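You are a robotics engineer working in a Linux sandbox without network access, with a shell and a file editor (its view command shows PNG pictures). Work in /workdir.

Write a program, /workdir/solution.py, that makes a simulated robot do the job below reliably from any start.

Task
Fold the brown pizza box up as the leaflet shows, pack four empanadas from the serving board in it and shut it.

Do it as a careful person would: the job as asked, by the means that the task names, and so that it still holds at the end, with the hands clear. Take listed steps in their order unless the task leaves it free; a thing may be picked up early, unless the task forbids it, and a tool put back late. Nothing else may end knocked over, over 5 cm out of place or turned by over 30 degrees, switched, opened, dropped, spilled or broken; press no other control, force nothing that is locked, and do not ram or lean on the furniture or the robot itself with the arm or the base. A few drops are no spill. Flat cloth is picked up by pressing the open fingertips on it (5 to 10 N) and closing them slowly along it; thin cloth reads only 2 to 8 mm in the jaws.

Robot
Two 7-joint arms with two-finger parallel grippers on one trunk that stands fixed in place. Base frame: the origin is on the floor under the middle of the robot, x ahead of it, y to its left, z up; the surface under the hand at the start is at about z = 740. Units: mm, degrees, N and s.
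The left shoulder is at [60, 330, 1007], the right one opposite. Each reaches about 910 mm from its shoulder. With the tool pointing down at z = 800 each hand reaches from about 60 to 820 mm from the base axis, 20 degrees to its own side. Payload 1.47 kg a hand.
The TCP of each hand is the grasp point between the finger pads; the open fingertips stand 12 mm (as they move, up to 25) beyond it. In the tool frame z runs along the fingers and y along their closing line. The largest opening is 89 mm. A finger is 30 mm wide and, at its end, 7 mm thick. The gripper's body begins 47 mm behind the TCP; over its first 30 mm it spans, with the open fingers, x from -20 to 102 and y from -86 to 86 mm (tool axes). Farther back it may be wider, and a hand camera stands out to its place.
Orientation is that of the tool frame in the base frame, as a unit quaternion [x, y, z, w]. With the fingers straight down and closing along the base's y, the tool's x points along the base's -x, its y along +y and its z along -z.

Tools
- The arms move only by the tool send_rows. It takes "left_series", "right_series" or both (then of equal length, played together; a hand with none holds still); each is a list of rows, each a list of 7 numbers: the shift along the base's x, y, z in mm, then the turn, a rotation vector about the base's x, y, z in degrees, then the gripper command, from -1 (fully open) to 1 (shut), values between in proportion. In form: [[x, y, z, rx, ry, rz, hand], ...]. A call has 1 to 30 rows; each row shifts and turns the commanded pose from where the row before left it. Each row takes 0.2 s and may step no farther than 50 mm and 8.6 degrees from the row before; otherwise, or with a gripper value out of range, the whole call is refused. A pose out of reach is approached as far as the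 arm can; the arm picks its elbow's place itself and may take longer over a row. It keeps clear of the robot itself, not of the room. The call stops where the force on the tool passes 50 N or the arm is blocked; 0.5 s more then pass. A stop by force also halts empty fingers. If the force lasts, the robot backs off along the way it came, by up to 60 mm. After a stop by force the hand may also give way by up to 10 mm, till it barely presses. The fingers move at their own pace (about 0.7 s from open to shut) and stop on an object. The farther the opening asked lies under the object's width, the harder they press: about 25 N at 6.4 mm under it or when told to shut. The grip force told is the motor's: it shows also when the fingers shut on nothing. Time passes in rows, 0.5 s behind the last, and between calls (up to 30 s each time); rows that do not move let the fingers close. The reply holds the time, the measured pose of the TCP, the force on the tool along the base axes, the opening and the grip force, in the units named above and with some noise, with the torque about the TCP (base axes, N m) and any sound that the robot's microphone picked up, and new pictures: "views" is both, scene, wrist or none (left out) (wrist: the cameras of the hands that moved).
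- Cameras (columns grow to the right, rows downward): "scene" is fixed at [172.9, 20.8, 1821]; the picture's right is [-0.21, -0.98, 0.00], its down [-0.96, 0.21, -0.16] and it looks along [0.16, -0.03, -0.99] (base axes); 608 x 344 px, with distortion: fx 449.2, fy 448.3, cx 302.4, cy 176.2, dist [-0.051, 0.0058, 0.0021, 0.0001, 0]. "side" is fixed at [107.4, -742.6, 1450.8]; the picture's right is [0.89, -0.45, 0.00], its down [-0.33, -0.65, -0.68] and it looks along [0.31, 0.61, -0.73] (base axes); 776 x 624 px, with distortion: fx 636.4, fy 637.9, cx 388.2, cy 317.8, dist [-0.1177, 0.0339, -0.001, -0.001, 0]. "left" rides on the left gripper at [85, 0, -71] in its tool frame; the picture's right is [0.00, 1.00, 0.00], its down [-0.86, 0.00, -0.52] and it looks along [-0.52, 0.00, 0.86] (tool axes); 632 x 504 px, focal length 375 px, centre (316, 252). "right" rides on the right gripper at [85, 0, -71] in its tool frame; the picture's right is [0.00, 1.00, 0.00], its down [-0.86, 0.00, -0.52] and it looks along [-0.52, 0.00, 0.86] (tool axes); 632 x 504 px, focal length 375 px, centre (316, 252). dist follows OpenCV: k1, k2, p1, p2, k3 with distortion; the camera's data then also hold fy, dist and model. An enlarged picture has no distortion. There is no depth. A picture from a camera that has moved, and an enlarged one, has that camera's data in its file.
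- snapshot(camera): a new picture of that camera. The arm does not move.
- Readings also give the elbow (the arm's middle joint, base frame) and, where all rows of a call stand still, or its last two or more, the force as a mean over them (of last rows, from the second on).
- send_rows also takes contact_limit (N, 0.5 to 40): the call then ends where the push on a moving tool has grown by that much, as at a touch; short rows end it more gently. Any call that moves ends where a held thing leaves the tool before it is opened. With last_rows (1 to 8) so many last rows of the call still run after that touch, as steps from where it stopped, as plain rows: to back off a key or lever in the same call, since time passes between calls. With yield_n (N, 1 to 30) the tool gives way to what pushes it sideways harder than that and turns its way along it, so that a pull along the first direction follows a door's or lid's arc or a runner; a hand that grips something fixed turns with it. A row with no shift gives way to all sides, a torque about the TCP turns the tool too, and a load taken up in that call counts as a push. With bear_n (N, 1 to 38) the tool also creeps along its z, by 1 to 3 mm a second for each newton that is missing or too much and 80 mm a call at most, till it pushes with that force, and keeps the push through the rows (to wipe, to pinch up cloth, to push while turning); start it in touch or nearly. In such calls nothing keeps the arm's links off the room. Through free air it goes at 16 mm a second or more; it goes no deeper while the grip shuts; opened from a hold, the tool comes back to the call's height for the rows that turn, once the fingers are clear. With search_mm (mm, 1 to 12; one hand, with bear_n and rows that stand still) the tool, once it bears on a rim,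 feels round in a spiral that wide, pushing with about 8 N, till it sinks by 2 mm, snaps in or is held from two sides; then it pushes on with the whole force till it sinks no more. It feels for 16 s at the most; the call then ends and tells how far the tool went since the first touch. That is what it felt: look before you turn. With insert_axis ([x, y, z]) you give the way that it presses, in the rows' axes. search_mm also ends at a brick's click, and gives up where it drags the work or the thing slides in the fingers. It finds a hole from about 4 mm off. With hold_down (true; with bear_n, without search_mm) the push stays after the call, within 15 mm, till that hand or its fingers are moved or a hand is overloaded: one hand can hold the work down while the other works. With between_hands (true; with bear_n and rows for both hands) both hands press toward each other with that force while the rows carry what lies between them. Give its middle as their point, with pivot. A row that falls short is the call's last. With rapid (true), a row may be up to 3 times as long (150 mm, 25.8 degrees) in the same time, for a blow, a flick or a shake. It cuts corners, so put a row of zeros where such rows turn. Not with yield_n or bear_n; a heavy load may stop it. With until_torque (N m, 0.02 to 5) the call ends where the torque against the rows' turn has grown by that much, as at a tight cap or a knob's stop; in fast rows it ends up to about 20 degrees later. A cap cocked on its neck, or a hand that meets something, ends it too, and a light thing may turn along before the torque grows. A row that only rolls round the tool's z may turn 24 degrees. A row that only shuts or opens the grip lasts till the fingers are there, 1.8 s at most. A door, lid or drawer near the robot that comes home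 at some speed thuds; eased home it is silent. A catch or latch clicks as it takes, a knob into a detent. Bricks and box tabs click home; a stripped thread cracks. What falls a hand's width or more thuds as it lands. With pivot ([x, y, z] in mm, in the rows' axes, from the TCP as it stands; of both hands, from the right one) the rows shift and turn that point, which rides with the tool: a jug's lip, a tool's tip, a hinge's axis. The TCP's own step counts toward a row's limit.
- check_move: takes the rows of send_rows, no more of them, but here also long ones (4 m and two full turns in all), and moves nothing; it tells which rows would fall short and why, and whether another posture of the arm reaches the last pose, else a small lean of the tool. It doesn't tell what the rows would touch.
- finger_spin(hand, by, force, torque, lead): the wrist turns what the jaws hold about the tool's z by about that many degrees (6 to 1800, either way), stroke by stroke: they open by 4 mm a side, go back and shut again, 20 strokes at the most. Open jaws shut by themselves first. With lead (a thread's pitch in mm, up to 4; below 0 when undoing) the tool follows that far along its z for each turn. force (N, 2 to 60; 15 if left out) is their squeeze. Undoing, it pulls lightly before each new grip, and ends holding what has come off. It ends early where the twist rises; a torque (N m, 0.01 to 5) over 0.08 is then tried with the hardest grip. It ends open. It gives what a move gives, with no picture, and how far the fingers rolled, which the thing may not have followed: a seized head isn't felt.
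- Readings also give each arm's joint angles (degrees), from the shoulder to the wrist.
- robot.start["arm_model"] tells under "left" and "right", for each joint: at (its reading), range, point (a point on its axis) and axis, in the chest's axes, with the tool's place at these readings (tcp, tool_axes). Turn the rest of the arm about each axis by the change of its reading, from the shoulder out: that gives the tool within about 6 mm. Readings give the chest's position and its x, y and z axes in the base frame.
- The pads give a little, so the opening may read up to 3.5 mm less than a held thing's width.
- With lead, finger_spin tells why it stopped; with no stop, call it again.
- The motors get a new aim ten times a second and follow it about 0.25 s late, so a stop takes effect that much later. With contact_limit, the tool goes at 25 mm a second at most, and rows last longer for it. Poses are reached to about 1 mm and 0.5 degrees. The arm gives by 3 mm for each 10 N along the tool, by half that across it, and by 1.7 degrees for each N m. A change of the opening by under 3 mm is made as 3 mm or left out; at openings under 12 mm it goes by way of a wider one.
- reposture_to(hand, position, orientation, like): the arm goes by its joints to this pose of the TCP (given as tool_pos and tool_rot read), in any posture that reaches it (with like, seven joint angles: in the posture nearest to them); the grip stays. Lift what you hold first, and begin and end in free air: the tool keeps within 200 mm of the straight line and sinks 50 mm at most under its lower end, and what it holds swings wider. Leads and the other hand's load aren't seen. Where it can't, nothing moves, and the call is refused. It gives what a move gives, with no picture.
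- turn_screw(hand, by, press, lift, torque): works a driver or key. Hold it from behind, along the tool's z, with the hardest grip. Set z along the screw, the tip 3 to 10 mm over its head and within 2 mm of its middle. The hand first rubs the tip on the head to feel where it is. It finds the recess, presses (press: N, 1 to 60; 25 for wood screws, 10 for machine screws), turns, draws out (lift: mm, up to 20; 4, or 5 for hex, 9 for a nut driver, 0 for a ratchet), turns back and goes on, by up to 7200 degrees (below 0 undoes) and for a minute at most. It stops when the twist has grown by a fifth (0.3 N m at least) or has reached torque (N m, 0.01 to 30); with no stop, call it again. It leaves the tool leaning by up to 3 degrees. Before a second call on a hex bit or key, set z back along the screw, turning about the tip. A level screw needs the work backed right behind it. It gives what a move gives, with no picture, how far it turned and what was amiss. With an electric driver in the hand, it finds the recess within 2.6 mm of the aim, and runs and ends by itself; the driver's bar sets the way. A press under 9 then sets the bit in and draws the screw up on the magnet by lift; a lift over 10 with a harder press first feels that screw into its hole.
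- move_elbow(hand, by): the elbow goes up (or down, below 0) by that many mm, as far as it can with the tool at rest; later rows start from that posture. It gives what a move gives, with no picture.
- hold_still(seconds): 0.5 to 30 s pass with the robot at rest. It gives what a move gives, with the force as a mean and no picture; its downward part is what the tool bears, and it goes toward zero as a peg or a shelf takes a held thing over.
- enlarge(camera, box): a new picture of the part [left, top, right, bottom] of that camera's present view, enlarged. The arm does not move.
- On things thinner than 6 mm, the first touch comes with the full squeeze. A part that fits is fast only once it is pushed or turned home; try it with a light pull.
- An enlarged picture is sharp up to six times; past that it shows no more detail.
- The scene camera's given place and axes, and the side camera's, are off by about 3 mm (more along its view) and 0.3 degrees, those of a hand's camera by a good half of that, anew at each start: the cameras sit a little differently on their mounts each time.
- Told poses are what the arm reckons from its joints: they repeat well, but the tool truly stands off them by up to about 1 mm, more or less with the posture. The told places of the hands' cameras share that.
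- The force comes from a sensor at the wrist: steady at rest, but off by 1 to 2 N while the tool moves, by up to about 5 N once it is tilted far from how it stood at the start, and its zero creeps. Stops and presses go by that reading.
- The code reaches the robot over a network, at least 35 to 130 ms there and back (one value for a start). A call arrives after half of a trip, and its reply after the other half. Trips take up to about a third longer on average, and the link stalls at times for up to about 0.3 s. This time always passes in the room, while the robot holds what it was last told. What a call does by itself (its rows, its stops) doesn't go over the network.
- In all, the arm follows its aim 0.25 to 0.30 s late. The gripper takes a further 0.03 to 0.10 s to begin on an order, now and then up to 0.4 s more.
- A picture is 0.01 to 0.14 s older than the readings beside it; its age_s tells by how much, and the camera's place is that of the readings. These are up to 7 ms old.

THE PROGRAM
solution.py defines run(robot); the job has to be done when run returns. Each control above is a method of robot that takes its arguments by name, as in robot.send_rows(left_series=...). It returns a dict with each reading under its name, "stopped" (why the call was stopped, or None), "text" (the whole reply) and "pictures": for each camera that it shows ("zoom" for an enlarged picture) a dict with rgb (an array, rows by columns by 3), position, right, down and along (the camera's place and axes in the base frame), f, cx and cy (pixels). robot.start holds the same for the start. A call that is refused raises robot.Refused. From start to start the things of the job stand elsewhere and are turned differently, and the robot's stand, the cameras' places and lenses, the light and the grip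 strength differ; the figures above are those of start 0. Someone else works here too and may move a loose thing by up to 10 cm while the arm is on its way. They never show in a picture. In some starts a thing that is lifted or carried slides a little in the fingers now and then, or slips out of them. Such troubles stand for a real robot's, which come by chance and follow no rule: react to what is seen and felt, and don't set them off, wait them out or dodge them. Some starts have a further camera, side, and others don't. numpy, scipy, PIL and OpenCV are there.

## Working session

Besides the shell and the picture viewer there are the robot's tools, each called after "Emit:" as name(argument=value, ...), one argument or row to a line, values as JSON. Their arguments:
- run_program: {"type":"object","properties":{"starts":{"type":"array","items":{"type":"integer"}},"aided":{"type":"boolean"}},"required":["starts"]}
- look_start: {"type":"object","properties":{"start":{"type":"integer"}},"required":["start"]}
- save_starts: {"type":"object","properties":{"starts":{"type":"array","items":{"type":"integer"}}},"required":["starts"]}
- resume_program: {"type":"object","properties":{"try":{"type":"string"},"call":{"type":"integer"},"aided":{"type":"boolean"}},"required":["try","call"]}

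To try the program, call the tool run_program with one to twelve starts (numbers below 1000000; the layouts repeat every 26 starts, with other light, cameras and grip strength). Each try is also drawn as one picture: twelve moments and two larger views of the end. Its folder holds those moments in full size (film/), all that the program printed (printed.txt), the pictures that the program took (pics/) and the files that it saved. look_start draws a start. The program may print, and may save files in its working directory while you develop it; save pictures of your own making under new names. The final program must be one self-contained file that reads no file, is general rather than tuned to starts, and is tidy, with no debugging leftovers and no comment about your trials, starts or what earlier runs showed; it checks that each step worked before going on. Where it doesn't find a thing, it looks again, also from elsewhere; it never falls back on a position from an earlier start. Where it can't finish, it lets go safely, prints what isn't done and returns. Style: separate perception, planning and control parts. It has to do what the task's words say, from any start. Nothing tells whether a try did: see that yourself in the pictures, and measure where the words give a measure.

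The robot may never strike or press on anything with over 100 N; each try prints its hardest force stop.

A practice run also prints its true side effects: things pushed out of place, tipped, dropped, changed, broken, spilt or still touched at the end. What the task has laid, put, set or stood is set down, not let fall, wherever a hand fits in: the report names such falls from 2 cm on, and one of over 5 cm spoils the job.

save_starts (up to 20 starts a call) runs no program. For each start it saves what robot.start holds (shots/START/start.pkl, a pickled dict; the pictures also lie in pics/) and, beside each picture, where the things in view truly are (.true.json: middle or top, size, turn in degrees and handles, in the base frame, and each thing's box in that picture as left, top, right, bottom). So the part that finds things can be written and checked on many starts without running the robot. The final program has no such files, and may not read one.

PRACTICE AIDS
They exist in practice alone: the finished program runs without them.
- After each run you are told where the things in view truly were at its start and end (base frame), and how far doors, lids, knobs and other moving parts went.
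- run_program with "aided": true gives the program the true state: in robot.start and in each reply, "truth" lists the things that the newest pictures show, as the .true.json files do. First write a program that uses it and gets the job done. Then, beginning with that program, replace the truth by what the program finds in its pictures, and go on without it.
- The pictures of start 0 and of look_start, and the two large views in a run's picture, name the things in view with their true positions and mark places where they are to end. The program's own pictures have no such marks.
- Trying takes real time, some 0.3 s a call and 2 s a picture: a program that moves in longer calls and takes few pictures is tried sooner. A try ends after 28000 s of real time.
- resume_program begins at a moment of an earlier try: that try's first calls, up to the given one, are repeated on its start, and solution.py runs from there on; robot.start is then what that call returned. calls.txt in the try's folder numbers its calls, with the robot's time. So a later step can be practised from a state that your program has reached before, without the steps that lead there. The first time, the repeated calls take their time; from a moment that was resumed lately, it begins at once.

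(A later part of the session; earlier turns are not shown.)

```bash
cd /workdir && cp -r src /tmp/src_053 && cp solution.py /tmp/solution_053.py; ls runs/053_start61 runs/053_start61/pics | head -40; wc -l runs/053_start61/calls.txt; head -5 runs/053_start61/calls.txt
```

```text
runs/053_start61:
calls.txt
film
film.png
pics
printed.txt
solution.py

runs/053_start61/pics:
000_left.json
000_left.png
000_right.json
000_right.png
000_scene.json
000_scene.png
000_side.json
000_side.png
005_left.json
005_left.png
006_right.json
006_right.png
010_left.json
010_left.png
016_right.json
016_right.png
029_left.json
029_left.png
030_right.json
030_right.png
032_right.json
032_right.png
034_right.json
034_right.png
037_right.json
037_right.png
039_right.json
039_right.png
042_left.json
042_left.png
044_left.json
418 runs/053_start61/calls.txt
1 6.1 s reposture_to
2 11.4 s reposture_to
3 11.5 s snapshot
4 11.6 s snapshot
5 14.7 s send_rows
```

```bash
cd /workdir && ls runs/053_start61/pics | grep png | tr '\n' ' ' | cut -c1-1800; echo; sed -n 235,290p runs/053_start61/calls.txt | tr '\n' ';'; echo; ls runs/053_start37/pics | grep png | tail -42 | tr '\n' ' '; cat mont.py | head -20
```

```text
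000_left.png 000_right.png 000_scene.png 000_side.png 005_left.png 006_right.png 010_left.png 016_right.png 029_left.png 030_right.png 032_right.png 034_right.png 037_right.png 039_right.png 042_left.png 044_left.png 047_left.png 049_left.png 052_left.png 062_right.png 082_left.png 083_right.png 086_left.png 096_right.png 115_left.png 116_right.png 119_left.png 125_right.png 136_left.png 137_right.png 140_left.png 149_right.png 155_right.png 162_right.png 166_left.png 167_right.png 169_right.png 179_left.png 187_left.png 196_left.png 199_left.png 210_left.png 218_left.png 240_left.png 244_left.png 245_right.png 248_left.png 257_left.png 258_right.png 260_left.png 269_right.png 276_right.png 286_right.png 290_right.png 298_right.png 310_left.png 311_right.png 314_left.png 323_left.png 324_right.png 326_left.png 335_right.png 343_right.png 351_right.png 355_right.png 363_right.png 367_left.png 368_right.png 370_left.png 372_left.png 378_right.png 386_left.png 387_right.png 389_left.png 391_left.png 397_right.png 405_left.png 406_right.png 408_left.png 410_left.png 415_right.png 424_left.png 425_right.png 427_left.png 429_left.png 434_right.png 443_left.png 444_right.png 449_right.png 467_left.png 468_right.png 

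235 440.2 s send_rows;236 441.1 s reposture_to;237 441.1 s snapshot;238 445.4 s send_rows;239 446.8 s send_rows;240 449.4 s send_rows;241 454.6 s send_rows;242 457.1 s send_rows;243 460.3 s send_rows;244 461.4 s send_rows;245 464.8 s reposture_to;246 464.8 s snapshot;247 466.2 s send_rows;248 467.9 s reposture_to;249 470.1 s send_rows;250 470.1 s snapshot;251 471.8 s send_rows;252 473.9 s send_rows;253 478.1 s send_rows;254 480.3 s send_rows;255 484.0 s send_rows;256 487.8 s send_rows;257 487.8 s snapshot;258 489.3 s send_rows;259 492.4 s send_rows;260 494.3 s send_rows;261 495.6 s send_rows;262 499.9 s send_rows;263 502.8 s send_rows;264 504.7 s send_rows;265 507.0 s reposture_to;266 508.1 s send_rows;267 511.2 s reposture_to;268 511.3 s snapshot;269 511.4 s snapshot;270 513.5 s send_rows;271 515.3 s reposture_to;272 515.3 s snapshot;273 516.7 s send_rows;274 520.1 s send_rows;275 524.8 s send_rows;276 527.6 s send_rows;277 529.0 s send_rows;278 530.8 s reposture_to;279 531.6 s reposture_to;280 531.6 s snapshot;281 531.7 s snapshot;282 534.0 s reposture_to;283 534.0 s snapshot;284 535.7 s send_rows;285 539.0 s send_rows;286 541.0 s send_rows;287 542.0 s send_rows;288 543.9 s send_rows;289 545.1 s send_rows;290 548.0 s reposture_to;
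210_left.png 219_left.png 222_left.png 232_left.png 244_left.png 253_left.png 271_left.png 275_left.png 276_right.png 278_left.png 287_right.png 295_right.png 305_right.png 309_right.png 316_right.png 325_right.png 329_right.png 337_right.png 345_right.png 351_left.png 352_right.png 355_left.png 363_left.png 364_right.png 366_left.png 376_right.png 384_left.png 385_right.png 387_left.png 397_right.png 405_left.png 406_right.png 408_left.png 418_right.png 426_left.png 427_right.png 429_left.png 439_right.png 447_left.png 448_right.png 450_left.png 460_right.png import sys,cv2,numpy as np
def mont(files,cols,w,out,labels=None):
    ims=[]
    for i,f in enumerate(files):
        im=cv2.imread(f) if isinstance(f,str) else f
        if im is None: continue
        h=int(im.shape[0]*w/im.shape[1]); im=cv2.resize(im,(w,h),interpolation=cv2.INTER_AREA)
        if labels: cv2.putText(im,str(labels[i]),(4,16),0,0.55,(0,255,255),2)
        ims.append(im)
    H=max(i.shape[0] for i in ims)
    rows=(len(ims)+cols-1)//cols
    M=np.zeros((rows*H,cols*w,3),np.uint8)
    for i,im in enumerate(ims):
        M[(i//cols)*H:(i//cols)*H+im.shape[0],(i%cols)*w:(i%cols+1)*w]=im
    cv2.imwrite(out,M)
if __name__=='__main__':
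    mont(sys.argv[4:],int(sys.argv[2]),int(sys.argv[3]),sys.argv[1],[f.split('/')[-1][:-4] for f in sys.argv[4:]])
```

```bash
cd /workdir; ls; wc -l src/*
```

```text
build.py
col.py
crop.py
dev.py
dry.py
e1.py
e10.py
e11.py
e12.py
e13.py
e14.py
e15.py
e16.py
e17.py
e18.py
e19.py
e2.py
e20.py
e21.py
e22.py
e23.py
e24.py
e25.py
e26.py
e27.py
e28.py
e29.py
e3.py
e30.py
e4.py
e5.py
e6.py
e7.py
e8.py
e9.py
ed.py
fitk.py
fl.sh
geo.py
h_grip.py
h_grip2.py
h_grip3.py
h_mix.py
h_plate.py
h_wall.py
kin.py
lay.py
lg.sh
lib0.py
mont.py
my
off.py
pics
pk.sh
rect.py
runs
shots
solution.py
src
start0
steps.py
steps_onehand.py
summ.py
t10.py
t11.py
t12.py
t13.py
t14.py
t15.py
t2.py
t3.py
t4.py
t5.py
t6.py
t7.py
t8.py
t9.py
t_fit.py
top.py
  195 src/p0_head.py
  403 src/p1_see.py
  379 src/p2_plan.py
  166 src/p3_ctrl.py
  655 src/p4_job.py
 1798 total
```

```bash
cd /workdir; cat src/p4_job.py
```

```text
class Step(NamedTuple):
    """A step of the job: where it is done, how, which creases it moves, and what it must achieve."""
    name: str
    station: str
    act: object
    creases: tuple
    done: object


class Job:
    """The steps of the job, each checked and, if need be, repeated."""

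    TRIES = 6
    HOLD_FORCE, BRACE_FORCE, SLIDE_FORCE = 30, 5, 12
    SLIP_ALLOWANCE = 1.25
    LOCKED_FRONT = {"front wall": 89.5, "wall top": 90, "inner wall": 90, "near side": 89.4, "far side": 89.4,
                    "near front ear": 88, "far front ear": 88}

    def __init__(self, robot):
        self.rig = Rig(robot)
        self.eyes = Eyes(robot, self.rig.offsets)
        self.box = self.room = self.holder = None
        self.locked = ()
        self.views = []
        self.slack = 0

    def steps(self):
        def folded(name, station, act, creases, least, also=()):
            return Step(name, station, act, (*creases, *also), lambda: all(self.box[c] > least for c in creases))

        def ears(end):
            return [ear_name(side, end) for side in (NEAR, FAR)]

        return [
            *(folded(f"folding the {side_name(side)} up", side_name(side), partial(self.fold_side, side),
                     [side_name(side)], 72, [ear_name(side, FRONT), ear_name(side, BACK)]) for side in (FAR, NEAR)),
            folded("folding the back ears in", "back ears", partial(self.fold_ears, BACK), ears(BACK), 75),
            folded("folding the front ears in", "front", partial(self.fold_ears, FRONT), ears(FRONT), 75),
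            Step("folding and locking the front wall", "front", self.fold_front, ("front wall", "wall top"),
                 lambda: bool(self.locked)),
            folded("raising the back wall", "lid", self.raise_back_wall, ["back wall"], 18, ["lid"]),
            *(folded(f"folding the lid's {wing_name(side)}", "lid", partial(self.fold_wing, side),
                     [wing_name(side)], 82) for side in (FAR, NEAR)),
            folded("folding the lid's flap", "lid", self.fold_flap, ["flap"], 35, ["back wall", "lid"]),
            *(Step(f"packing empanada {count}", "packing", self.pack_one, (), partial(self.has_packed, count))
              for count in (1, 2, 3, 4)),
            Step("shutting the box", "closing", self.shut, ("lid",), lambda: self.box["lid"] > 82),
        ]

    def run(self):
        steps = self.steps()
        while steps and self.carry_out(steps[0]):
            steps.pop(0)
        self.let_go()
        print("Not done: " + "; ".join(step.name for step in steps) if steps else "The box is packed and shut.")

    def carry_out(self, step):
        fresh, self.slack = self.room is not None, 0
        for _ in range(self.TRIES):
            try:
                if not fresh:
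                    self.survey(step.creases if self.box else ())
                    if step.done():
                        return True
                self.place(step.station)
                step.act()
                self.survey(step.creases)
                if step.done():
                    return True
                raise Failed("the pictures don't show it done")
            except Failed as trouble:
                print(f"Trouble with {step.name}: {trouble}")
                self.let_go()
                fresh = False
                self.slack += 8 * isinstance(trouble, OutOfReach)
        return False

    def let_go(self):
        """Free both hands and draw them back from the box."""
        rig = self.rig
        for hand in sorted(HANDS, key=lambda hand: hand in rig.holding):
            try:
                if hand in rig.holding:
                    rig.release(hand)
                elif rig.tip_height(hand) < 230:
                    rig.sync(hand)
                    pose = rig.told[hand].opened(min(OPEN, rig.opening(hand) + 14))
                    back = pose.moved(-70 * pose.rotation[:, 2])
                    rig.move(**{hand: [pose.slow(3), back, rig.above(hand, back, 70)]}, step=20)
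            except Failed as trouble:
                print(f"Trouble drawing the {hand} hand back: {trouble}")
        self.holder = None

    # Looking

    def survey(self, unsure=()):
        """Overlook the table with each free hand, and find the box and what stands round it."""
        hands = [hand for hand in HANDS if hand not in self.rig.holding]
        x = float(np.clip(self.box["x"] + 20, 400, 500)) if self.box else 470.0
        for shift in (0, -70, 50):
            for hand in hands:
                self.rig.travel(hand, lookout(hand, x + shift))
            self.views = [self.eyes.look(hand, overview=True) for hand in hands]
            fit = self.box and track_box(self.views, self.box, self.locked, unsure)
            if not (fit and fit.sure()):
                extra = [self.eyes.look("scene")] if shift else []
                found = find_box(self.views + extra, self.box or Box({"x": x, "y": 0, "yaw": 180})).box
                fit = track_box(self.views, found, self.locked, unsure)
            if fit.sure():
                self.box = fit.box
                if len(hands) == len(HANDS):
                    self.room = Room(self.views, self.box)
                return
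        raise Failed("the box can't be made out")

    def look(self, hand, unsure=()):
        """Measure the box again from where a hand stands, just before it touches."""
        view = self.eyes.look(hand)
        fit = track_box([view], self.box, self.locked, unsure)
        if fit.contradicted():
            raise Failed("the box isn't as expected")
        moved = np.linalg.norm(fit.box.origin - self.box.origin) + 2 * abs(wrap(fit.box["yaw"] - self.box["yaw"]))
        self.box = fit.box
        if moved > 15:
            raise Failed("the box has moved")
        return view

    def calibrate(self):
        """Learn how the hand cameras sit, and how the arms disagree, by looking at the blank from all round."""
        fits = {}
        for hand, poses in CALIBRATION_POSES.items():
            home, views = self.rig.told[hand], []
            for pose in poses:
                self.travel(hand, pose)
                views.append(self.look(hand))
            self.rig.travel(hand, home)
            views.append(self.look(hand))
            fits[hand] = Fit(views, self.box, {"x": 5, "y": 5, "yaw": 2})
            if fits[hand].support() < 0.85:
                raise Failed("the pictures of the blank disagree")
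        offset = fits["left"].box.origin - fits["right"].box.origin
        if np.linalg.norm(offset) > 7:
            raise Failed("the blank has moved")
        self.rig.offsets.update(left=offset / 2, right=-offset / 2)
        self.eyes.mounts = {hand: fits[hand].mounts[hand] for hand in HANDS}

    def expect(self, angles):
        self.box = self.box.changed(angles)

    # Moving in the box frame

    def move(self, **arguments):
        return self.rig.move(**{name: [pose.on(self.box) for pose in value] if name in HANDS else value
                                for name, value in arguments.items()})

    def travel(self, hand, pose):
        self.rig.travel(hand, pose.on(self.box))

    def force(self, hand):
        return self.rig.force(hand) @ self.box.axes

    def approach(self, hand, pose):
        """Bring a hand to just above pose, looking on the way and feeling for walls in the way."""
        self.rig.travel(hand, self.rig.above(hand, pose.on(self.box), 190))
        self.look(hand)
        self.move(**{hand: [pose.moved(70 * W)]})
        if self.move(**{hand: [pose.moved(4 * W)]}, step=5, contact_limit=5):
            raise Failed(f"the {hand} hand met something on its way down")

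    def hold(self, hand, pose, against=np.zeros(3)):
        """Hold the base down with one hand, braced against a push, unless it is held there already."""
        if self.holder is not pose:
            self.unhold()
            self.approach(hand, pose)
            self.rig.hold(hand, pose.on(self.box), self.HOLD_FORCE, -self.BRACE_FORCE * self.box.axes @ against)
            self.holder = pose

    def unhold(self):
        """End any hold, and look round with both hands."""
        if self.rig.holding:
            for hand in HANDS:
                self.rig.release(hand)
            self.holder = None
            self.survey()

    # Sliding the box to where the hands can work on it

    def place(self, station):
        if any(pose is self.holder for _, pose in STATIONS[station]):
            return
        self.unhold()
        for _ in range(4):
            if self.locked:
                movers = [("left", front_jaws(-18.5, 25, 11.5))]
            else:
                flat = self.box["front wall"] + self.box["wall top"] + self.box["inner wall"] < 10
                movers = [("left", presser(0, -135 if flat else -30, 270, 6, 0)), ("right", presser(0, 200, 90, 0, 0))]
            goal = Placer(self.rig.arms, self.room).choose(self.box, station, movers, self.slack)
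            if goal is None:
                break
            self.slide(dict(movers), goal)
            self.survey()
        if not self.eyes.mounts:
            self.calibrate()

    def slide(self, movers, goal):
        """Slide the box to goal: a tray by its front wall, a blank under a fingertip of each hand."""
        for hand, pose in movers.items():
            self.approach(hand, pose)
        start = self.box
        change = {"x": goal["x"] - start["x"], "y": goal["y"] - start["y"], "yaw": wrap(goal["yaw"] - start["yaw"])}
        count = math.ceil((math.hypot(change["x"], change["y"]) + 3.5 * abs(change["yaw"])) / 10) + 1
        boxes = [start.changed({name: start[name] + share * change[name] for name in change})
                 for share in np.linspace(0, 1 if self.locked else self.SLIP_ALLOWANCE, count + 1)]

        if self.locked:
            pose = movers["left"]
            self.rig.move(left=[pose.on(start).slow(5), pose.opened(0).on(start).slow(5),
                                *(pose.opened(0).on(box) for box in boxes)])
        else:
            ways = {hand: [self.rig.pressed(hand, pose.on(box), self.SLIDE_FORCE) for box in boxes]
                    for hand, pose in movers.items()}
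            self.rig.move(**{hand: [way[0].slow(6)] for hand, way in ways.items()})
            self.rig.move(**{hand: [way[0].slow(4), *way] for hand, way in ways.items()}, bear_n=self.SLIDE_FORCE)
        self.box = goal
        ends = {hand: pose.on(boxes[-1]) for hand, pose in movers.items()}
        self.rig.move(**{hand: [pose.moved(2 * W).slow(5), pose.moved(65 * W), self.rig.above(hand, pose, 130)]
                         for hand, pose in ends.items()})

    # Folding

    def lift_edge(self, hand, pusher, out, crease, length, push, top):
        """Lift a flat panel by pressing the fingers' narrow side on its cut edge and swinging it up.

        pusher(distance, w) is the pose at that distance from the crease, in the direction out.
        """
        for _ in range(4):
            self.travel(hand, pusher(length + 7, 130))
            self.look(hand, [crease])
            start = max(0.0, self.box[crease])
            edge = length * cos(start)
            self.move(**{hand: [pusher(length + 7, 4)]})
            if start > 35:
                return
            self.rig.tare(hand)
            away = unit((self.rig.told[hand].position - self.rig.arms[hand].shoulder) * [1, 1, 0])
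            rise = -0.2 * (self.box.axes @ out) @ away
            pose = pusher(edge - push / 3, -0.8 + rise * push * 2 / 3)
            self.move(**{hand: [pusher(length + 7, -0.4).slow(5), pusher(edge + 1, -0.8).slow(4), pose.slow(4)]})
            for _ in range(4):
                force = self.force(hand)
                if force @ out > push - 1.5 and force[2] < 5:
                    break
                more = np.clip(push - force @ out, 0, 8)
                pose = pose.moved(-out * self.rig.GIVE * more + W * (rise * more + 0.4 * (force[2] - 2)))
                self.move(**{hand: [pose]}, step=2)
            self.move(**{hand: [pose.moved(out * (length * cos(a) - edge) + W * (length * (sin(a) - sin(start)) + 0.5))
                                for a in np.arange(start + 4, top + 1, 4)]})
            if self.force(hand) @ out > 2:
                return
            self.move(**{hand: [pusher(length + 7, length * sin(top)), pusher(length + 7, 130)]})
        raise Failed(f"the {crease} slips off the fingers")

    def fold_side(self, side):
        """Lift a side and press it right over, so that it springs back to about upright."""
        pusher = partial(side_pusher, side)
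        self.hold("left", side_holder(side), against=-side * U)
        self.lift_edge("right", pusher, side * U, side_name(side), SIDE_HEIGHT, push=15, top=52)
        self.expect({side_name(side): 82, ear_name(side, FRONT): -30, ear_name(side, BACK): -30})
        self.move(right=[pusher(13, 36), pusher(-10, 36), pusher(-44, 36)], step=5)
        for out, w, force in ((-53, 28, 12), (-57, 23, 18), (-59, 20, 22), (-60, 17, 25), (-60, 13, 25)):
            self.rig.move(right=[self.rig.pressed("right", pusher(out, w).on(self.box), force)], step=4)
            if self.rig.tip_height("right") < 18.6 or np.linalg.norm(self.force("right")) > 40:
                break
        self.move(right=[pusher(-48, 36), pusher(-15, 38), pusher(0, 38).slow(4), pusher(14, 38).slow(6),
                         pusher(25, 45)], step=8)
        self.move(right=[pusher(35, 150)])
        self.rig.release("left")
        self.holder = None

    def fold_ears(self, end):
        """Sweep both ears at one end well past square, so that they stay about square."""
        hand, holder = ("right", ("left", BACK_EAR_HOLDER)) if end == BACK else ("left", ("right", FRONT_HOLDER, V))
        self.hold(*holder)
        for side in (NEAR, FAR):
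            name, pusher = ear_name(side, end), partial(ear_pusher, side, end)
            if self.box[name] > 75:
                continue
            self.travel(hand, pusher(-78, 58, 150))
            self.look(hand, [name])
            self.expect({name: 86})
            self.move(**{hand: [pusher(-78, 58), *map(pusher, np.linspace(-65, 148, 19))]})
            self.move(**{hand: [*map(pusher, np.linspace(138, 35, 10)), pusher(35, 46, 70)]})
            if end == FRONT:
                self.right_side(side)
            self.move(**{hand: [pusher(35, 46, 150)]})

    def right_side(self, side):
        """Press a side's front ear down till the side stands upright, and ease off."""
        pusher = partial(ear_pusher, side, FRONT, 88, 26)
        self.move(left=[pusher(70), pusher(56), pusher(45).slow(5)])
        self.move(left=[pusher(52).slow(7), pusher(70)])

    def fold_front(self):
        """Raise the front wall, roll the inner wall over the ears and press its tabs into their slots."""
        self.hold("right", FRONT_HOLDER, against=V)
        if self.rolled() < 30:
            self.crease_wall_top()
        self.travel("left", front_jaws(70, 170))
< truncated lines 310-371 >
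...d from under the finger")
        self.move(left=[front_jaws(-33, 36, 19).slow(2), front_jaws(-32, 32, 5).slow(4)])

    def catch_inner_wall(self):
        """With both creases soft already: push the front wall up with one finger, the other over the inner wall."""
        wall = self.box["front wall"]
        self.move(left=[top_catcher(wall, 45).moved([0, -12, 90]), top_catcher(wall, 45).moved(-12 * V)], step=20)
        self.move(left=[top_catcher(wall + (88 - wall) * s, 45 - 20 * s) for s in np.linspace(0, 1, 12)])
        self.move(left=[front_jaws(-33, 31, 4).slow(10)])

    def lock_front(self, u):
        """Pinch the inner wall upright at its foot, then press the wall's top down, u mm from the pinch."""
        pinch = front_jaws(-18, 6, 2).opened(0)
        self.move(left=[front_jaws(-27, 22, 4).slow(3)])
        if self.move(left=[front_jaws(-27, 6, 4).slow(6)], contact_limit=25):
            raise Failed("the inner wall is jammed")
        self.move(left=[pinch.slow(6)])
        for _ in range(4):
            pinch = pinch.moved(-4 * V)
            self.move(left=[pinch.slow(3)])
            if self.rig.opening("left") < 13:
                break
        if not 6 < self.rig.opening("left") < 13:
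            raise Failed("the inner wall won't go down")
        self.expect(self.LOCKED_FRONT)
        above = front_jaws(-4, 60).moved(u * U)
        self.move(left=[pinch.opened(20).slow(5), front_jaws(-14, 60, 7), above.slow(4)], step=15)
        self.move(left=[above.moved(-7 * W), above.moved(-17 * W).slow(8)], step=10)
        self.move(left=[above.moved(10 * W)], step=10)

    def pinched(self, what):
        if not 1.2 < self.rig.opening("right") < 6:
            raise Failed(f"the jaws have missed the {what}")

    def raise_back_wall(self):
        """Lift the lid's end off the table, take it by the flap and swing the back wall up."""
        self.hold("left", LID_HOLDER)
        length = FLAP_V + FLAP_LENGTH - LID_V
        if self.box["back wall"] + self.box["lid"] < 8:
            self.lift_edge("right", lid_pusher, V, "lid", length, push=10, top=36)
            self.expect({"lid": 14})
            self.move(right=[lid_pusher(length + 7, length * sin(30)), lid_pusher(length + 7, 170)], step=12)
        self.travel("right", lid_pusher(length + 7, 200))
        self.look("right", ["lid"])
        wall, lid = self.box["back wall"], self.box["lid"]
        if wall + lid < 6.5:
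            raise Failed("the lid fell back")
        jaws = partial(flap_jaws, opening=30, elevation=max(35, wall + lid))
        self.move(right=[jaws(wall, lid + 25, 0, -50), jaws(wall, lid + 5, 0, -40), jaws(wall, lid, 0, -15)])
        self.move(right=[jaws(wall, lid, 0, 24)], step=10)
        wall, lid = wall + 2, max(lid, 20)
        self.move(right=[jaws(wall, lid, 0, 24), flap_jaws(wall, lid, 8, 24).slow(5)], step=10)
        self.pinched("flap")
        self.expect({"back wall": 32, "lid": 17})
        self.move(right=[flap_jaws(4 + 16 * s, 22 + 24 * s, 8 - 8 * s, 24) for s in np.linspace(0, 1, 9)]
                  + [flap_jaws(20 + 72 * s, 46 - 36 * s, -14 * s, 24 - 2 * s) for s in np.linspace(0.08, 1, 14)])
        self.move(right=[flap_jaws(92 - 42 * s, 10 + 15 * s, 14 * s - 14, 22 + 2 * s) for s in np.linspace(0.1, 1, 10)])
        self.move(right=[flap_jaws(46, 25, 0, 24, 40).slow(6), flap_jaws(44, 24, 0, -70, 40)], step=15)

    def fold_wing(self, side):
        """Turn a wing in with the jaws, then squeeze it flat on the lid, so that it stays square."""
        name = wing_name(side)
        self.hold("left", LID_HOLDER)

        def posed(maker):
            return partial(maker, self.box["back wall"], self.box["lid"], side)

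        self.travel("right", posed(wing_jaws)(60, 255, 40))
        self.move(right=[posed(wing_jaws)(self.box[name], 200, 40)])
        self.look("right")
        if self.box[name] < 58:
            jaws, start = posed(wing_jaws), max(0.0, self.box[name])
            self.move(right=[jaws(start, 170, 40), jaws(start, 121, 40)], step=20)
            self.move(right=[jaws(start, 121).slow(4)])
            self.pinched(name)
            self.expect({name: 66})
            self.move(right=[jaws(a, 121) for a in np.linspace(start + 7, 132, 18)])
            self.move(right=[jaws(a, 121) for a in np.linspace(125, 70, 8)])
            self.move(right=[jaws(70, 121, 25).slow(4), jaws(70, 200, 25)], step=25)
        self.move(right=[posed(wing_squeezer)(35, 200), posed(wing_squeezer)(48, 175)])
        self.look("right")
        squeezer = posed(wing_squeezer)
        self.expect({name: 90})
        self.move(right=[squeezer(48)], step=20)
        self.move(right=[squeezer(11), squeezer(5, rear=0, front=32)], step=5)
        self.move(right=[squeezer(-10, rear=0, front=29)], step=5)
        if self.rig.opening("right") < 34:
            self.move(right=[squeezer(-10, rear=3, front=3).slow(4)])
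        if self.rig.opening("right") > 15:
            self.move(right=[squeezer(-10, front=46).slow(5), squeezer(48, front=46)], step=8)
            raise Failed("the wing stands on edge between the jaws")
        self.move(right=[squeezer(-10, rear=-5).slow(6), squeezer(5, rear=-6).slow(3), squeezer(22).slow(6),
                         squeezer(48), squeezer(40, 190), squeezer(-50, 260)])

    def fold_flap(self):
        """Take the flap by its end and turn it in past square."""
        self.hold("left", LID_HOLDER)
        self.travel("right", flap_jaws(*self.lid_angles(), -90, 40))
        self.look("right")
        wall, lid, flap = self.lid_angles()
        self.move(right=[flap_jaws(wall, lid, flap, -30, 40), flap_jaws(wall, lid, flap, 24, 40)], step=15)
        self.move(right=[flap_jaws(wall, lid, flap, 24).slow(5)])
        self.pinched("flap")
        self.expect({"flap": 50, "back wall": 26})
        self.move(right=[flap_jaws(20, 2, a, 24) for a in np.linspace(flap + 12, 104, 13)])
        self.move(right=[flap_jaws(20 + (wall - 20) * s, 2 + (lid - 2) * s, 104 - 47 * s, 24)
                         for s in np.linspace(0.15, 1, 7)])
        self.move(right=[flap_jaws(wall, lid, 57, 24, 40).slow(5), flap_jaws(wall, lid, 57, -70, 40)], step=20)

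    def lid_angles(self):
        return self.box["back wall"], self.box["lid"], self.box["flap"]

    # Packing

    ASTRIDE, RELEASE = 62, 54
    SQUEEZES = 43.6, 42.9, 42.2, 41.5
    LEAST_GRIP, MOST_GRIP = 1.0, 7.0
    CARRY_Z = TABLE_Z + 67

    def sort_empanadas(self):
        """The empanadas in the latest survey: those in their slots, by slot, and the others."""
        seen = []
        for view in self.views:
            seen += [e for e in find_empanadas(view, BOARD_Z) if not self.box.holds(e.foot)]
            seen += [e for e in find_empanadas(view, FLOOR_Z) if self.box.holds(e.foot)]
        packed, loose, taken = {}, [], []
        for empanada in sorted(seen, key=lambda e: -e.score):
            if len(taken) == 4 or any(np.linalg.norm(empanada.foot - foot) < 32 for foot in taken):
                continue
            taken.append(empanada.foot)
            offsets = np.abs(self.box.to_local(empanada.foot)[:2] - SLOTS)
            slot = SLOTS[np.argmin(offsets.sum(1))]
            askew = abs(wrap(2 * (empanada.yaw - self.box["yaw"]))) / 2
            if offsets.max(1).min() < 14 and askew < 18:
                packed[slot] = empanada
            else:
                loose.append(empanada)
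        return packed, loose

    def has_packed(self, count):
        return len(self.sort_empanadas()[0]) >= count

    def pack_one(self):
        """Put the loose empanada that is nearest to the box in the first free slot."""
        if not self.sort_empanadas()[1]:
            self.search_table()
        packed, loose = self.sort_empanadas()
        if not loose:
            raise Failed("an empanada is missing")
        empanada, azimuth, view = self.measure_empanada(min(loose, key=lambda e: apart(e.foot, self.box.origin)))
        if walled_in(self.box, empanada) or not self.pick_up(empanada.foot, azimuth):
            self.draw_aside(empanada.foot, open_side(view, self.box, empanada))
            raise Failed("the empanada was hemmed in")
        self.carry(empanada.foot, azimuth, next(slot for slot in SLOTS if slot not in packed))

    def search_table(self):
        """Add pictures from other places to the latest survey."""
        self.views.append(self.eyes.look("scene"))
        for x, y in ((560, 330), (380, 400), (470, 20)):
            self.rig.travel("left", Pose(np.array([x, y, 1130.0]), tool_down(0, -15), OPEN))
            self.views.append(self.eyes.look("left"))

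    def measure_empanada(self, empanada):
        """Bring the jaws over an empanada, looking twice; returns it, the jaws' azimuth and the view from above."""
        for _ in range(3):
            azimuth = grasp_azimuth(self.rig.arms["left"], self.room, empanada)
            self.rig.travel("left", tips_at(empanada.foot + 135 * W, tool_down(azimuth), OPEN))
            view = self.eyes.look("left")
            before, empanada = empanada, find_again(view, self.box, empanada)
            if empanada is None:
                break
            if apart(empanada.foot, before.foot) < 15:
                azimuth += wrap(2 * (empanada.yaw - azimuth)) / 2
                self.rig.move(left=[astride(empanada.foot, 58, azimuth, self.ASTRIDE)])
                close = find_again(self.eyes.look("left"), self.box, empanada)
                if close and apart(close.foot, empanada.foot) < 12:
                    return empanada, azimuth, view
                break
        raise Failed("the empanada isn't where it was")

    def pick_up(self, foot, azimuth):
        """Lower the jaws as far as they go round an empanada, take it gently and lift it a little."""
        rig = self.rig
        rig.move(left=[astride(foot, 34, azimuth, self.ASTRIDE)], step=12)
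        if rig.move(left=[astride(foot, 4, azimuth, self.ASTRIDE)], step=2.5, contact_limit=2.5):
            rig.move(left=[rig.told["left"].moved(4 * W)])
        grasp = rig.told["left"]
        for opening in self.SQUEEZES:
            rig.grip("left", opening)
            if self.holds_gently():
                rig.move(left=[rig.told["left"].moved(10 * W).slow(2)])
                if self.holds_gently():
                    return True
                rig.move(left=[grasp.opened(opening).slow(3)])
            rig.grip("left", self.ASTRIDE)
        return False

    def holds_gently(self):
        return self.LEAST_GRIP < self.rig.grip_force("left") < self.MOST_GRIP

    def height_over(self, foot):
        return self.rig.tip_height("left") + TABLE_Z - foot[2]

    def draw_aside(self, foot, way):
        """Draw an empanada sideways, with a finger on its flank or, where none fits beside it, on its top."""
        rig = self.rig
        rig.move(left=[rig.told["left"].moved(28 * way)], step=4, contact_limit=4)
        rig.move(left=[rig.told["left"].moved((7 - self.height_over(foot)) * W)], step=2, contact_limit=2)
        on_top = self.height_over(foot) > 18
        if on_top:
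            rig.move(left=[rig.told["left"].moved(-3 * W).slow(2)])
        rig.move(left=[rig.told["left"].moved((30 if on_top else 16) * way)], step=3, contact_limit=6)
        rig.move(left=[rig.told["left"].moved(8 * W - 3 * way).slow(2)])

    def carry(self, source, azimuth, slot):
        """Take the held empanada low over the wall and set it down in its slot, or else where it came from."""
        rig = self.rig
        jaws = partial(astride, opening=rig.told["left"].opening)
        hang = float(np.clip(self.height_over(source) - 14, 0, 14))

        def over(foot, angle):
            return jaws(foot, self.CARRY_Z + hang - foot[2], angle)

        def lower(foot, angle, via):
            rig.move(left=[*via, over(foot, angle)], step=25)
            rig.move(left=[jaws(foot, 10 + hang, angle), jaws(foot, 4, angle).slow(3 + round(hang / 2))],
                     step=5, contact_limit=4)
            return self.height_over(foot) < 16 + hang

        way_back = []
        try:
            self.look("right")
            target = self.box.to_base((*slot, CARD))
            middle = outward(rig.arms["left"], target)
            turn = middle + wrap(self.box["yaw"] + 180 - middle)
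            midway = over((target + source) / 2, (azimuth + turn) / 2)
            if not lower(target, turn, [over(source, azimuth), midway]):
                way_back = [over(target, turn), midway]
                raise Failed("something is in the empanada's way")
            held = rig.grip_force("left") > self.LEAST_GRIP
        except Failed:
            lower(source, azimuth, way_back)
            raise
        finally:
            rig.grip("left", self.RELEASE)
            rig.move(left=[rig.told["left"].moved(125 * W)], step=25)
        if not held:
            raise Failed("the empanada has slipped in the jaws")

    # Shutting

    def shut(self):
        """Push the lid over with one hand while the other steers the flap in behind the front wall."""
        self.travel("left", flap_guide(-190, 170))
        wall, lid, _ = self.lid_angles()
        self.travel("right", lid_closer(wall, lid, 0).moved([0, 60, 130]))
        self.look("right")
        wall, lid, _ = self.lid_angles()
        first = lid_closer(wall, lid, 0)
        self.move(right=[first.moved([0, 20, 40]), first.moved(15 * V)])
        self.move(right=[first], step=8)
        self.move(right=[lid_closer(wall + (92 - wall) * s, lid + (30 - lid) * s, 128 - 60 * max(0, s - 0.55))
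                         for s in np.linspace(0.05, 1, 20)])
        self.move(right=[lid_closer(92, 30 + 20 * s, 101 - 20 * s, s) for s in np.linspace(0.2, 1, 5)])
        self.move(right=[lid_closer(92, 50 + 15 * s, 81 - 11 * s, 1 + s) for s in np.linspace(0.2, 1, 5)])
        if self.force("right")[2] > 9:
            raise Failed("the wings have caught on the sides")
        tips = [flap_crease(91, 65) - FLAP_LENGTH * slope(a) for a in np.linspace(26, 80, 10)]
        self.move(left=[flap_guide(tips[0][1] - 15, tips[0][2] - 12)])
        self.move(left=[flap_guide(v + 1, w - 12) for _, v, w in tips])
        self.move(left=[flap_guide(-64, 58).slow(5)], right=[lid_closer(91, 76, 70, 3, 8).slow(5)])
        self.move(left=[flap_guide(-70, 58).slow(5)], right=[lid_closer(91, 83, 70, 4, 2).slow(5)])
        press = presser(-25, -55, 270, 12, 0, w=50)
        self.move(left=[flap_guide(-90, 62), flap_guide(-90, 110), press.moved(37 * W)], step=15)
        self.expect({"back wall": 88, "lid": 92, "flap": 88})
        self.move(left=[press.moved(10 * W).slow(5), press.slow(6)])
        caught = self.force("left")[2] > 8
        self.move(left=[press.moved(37 * W), flap_guide(-150, 180)],
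                  right=[tips_at((25, 30, 100), tool_down(90)), tips_at((25, 150, 190), tool_down(90))], step=20)
        if caught:
            raise Failed("the flap has caught on the front wall")


def run(robot):
    Job(robot).run()
```

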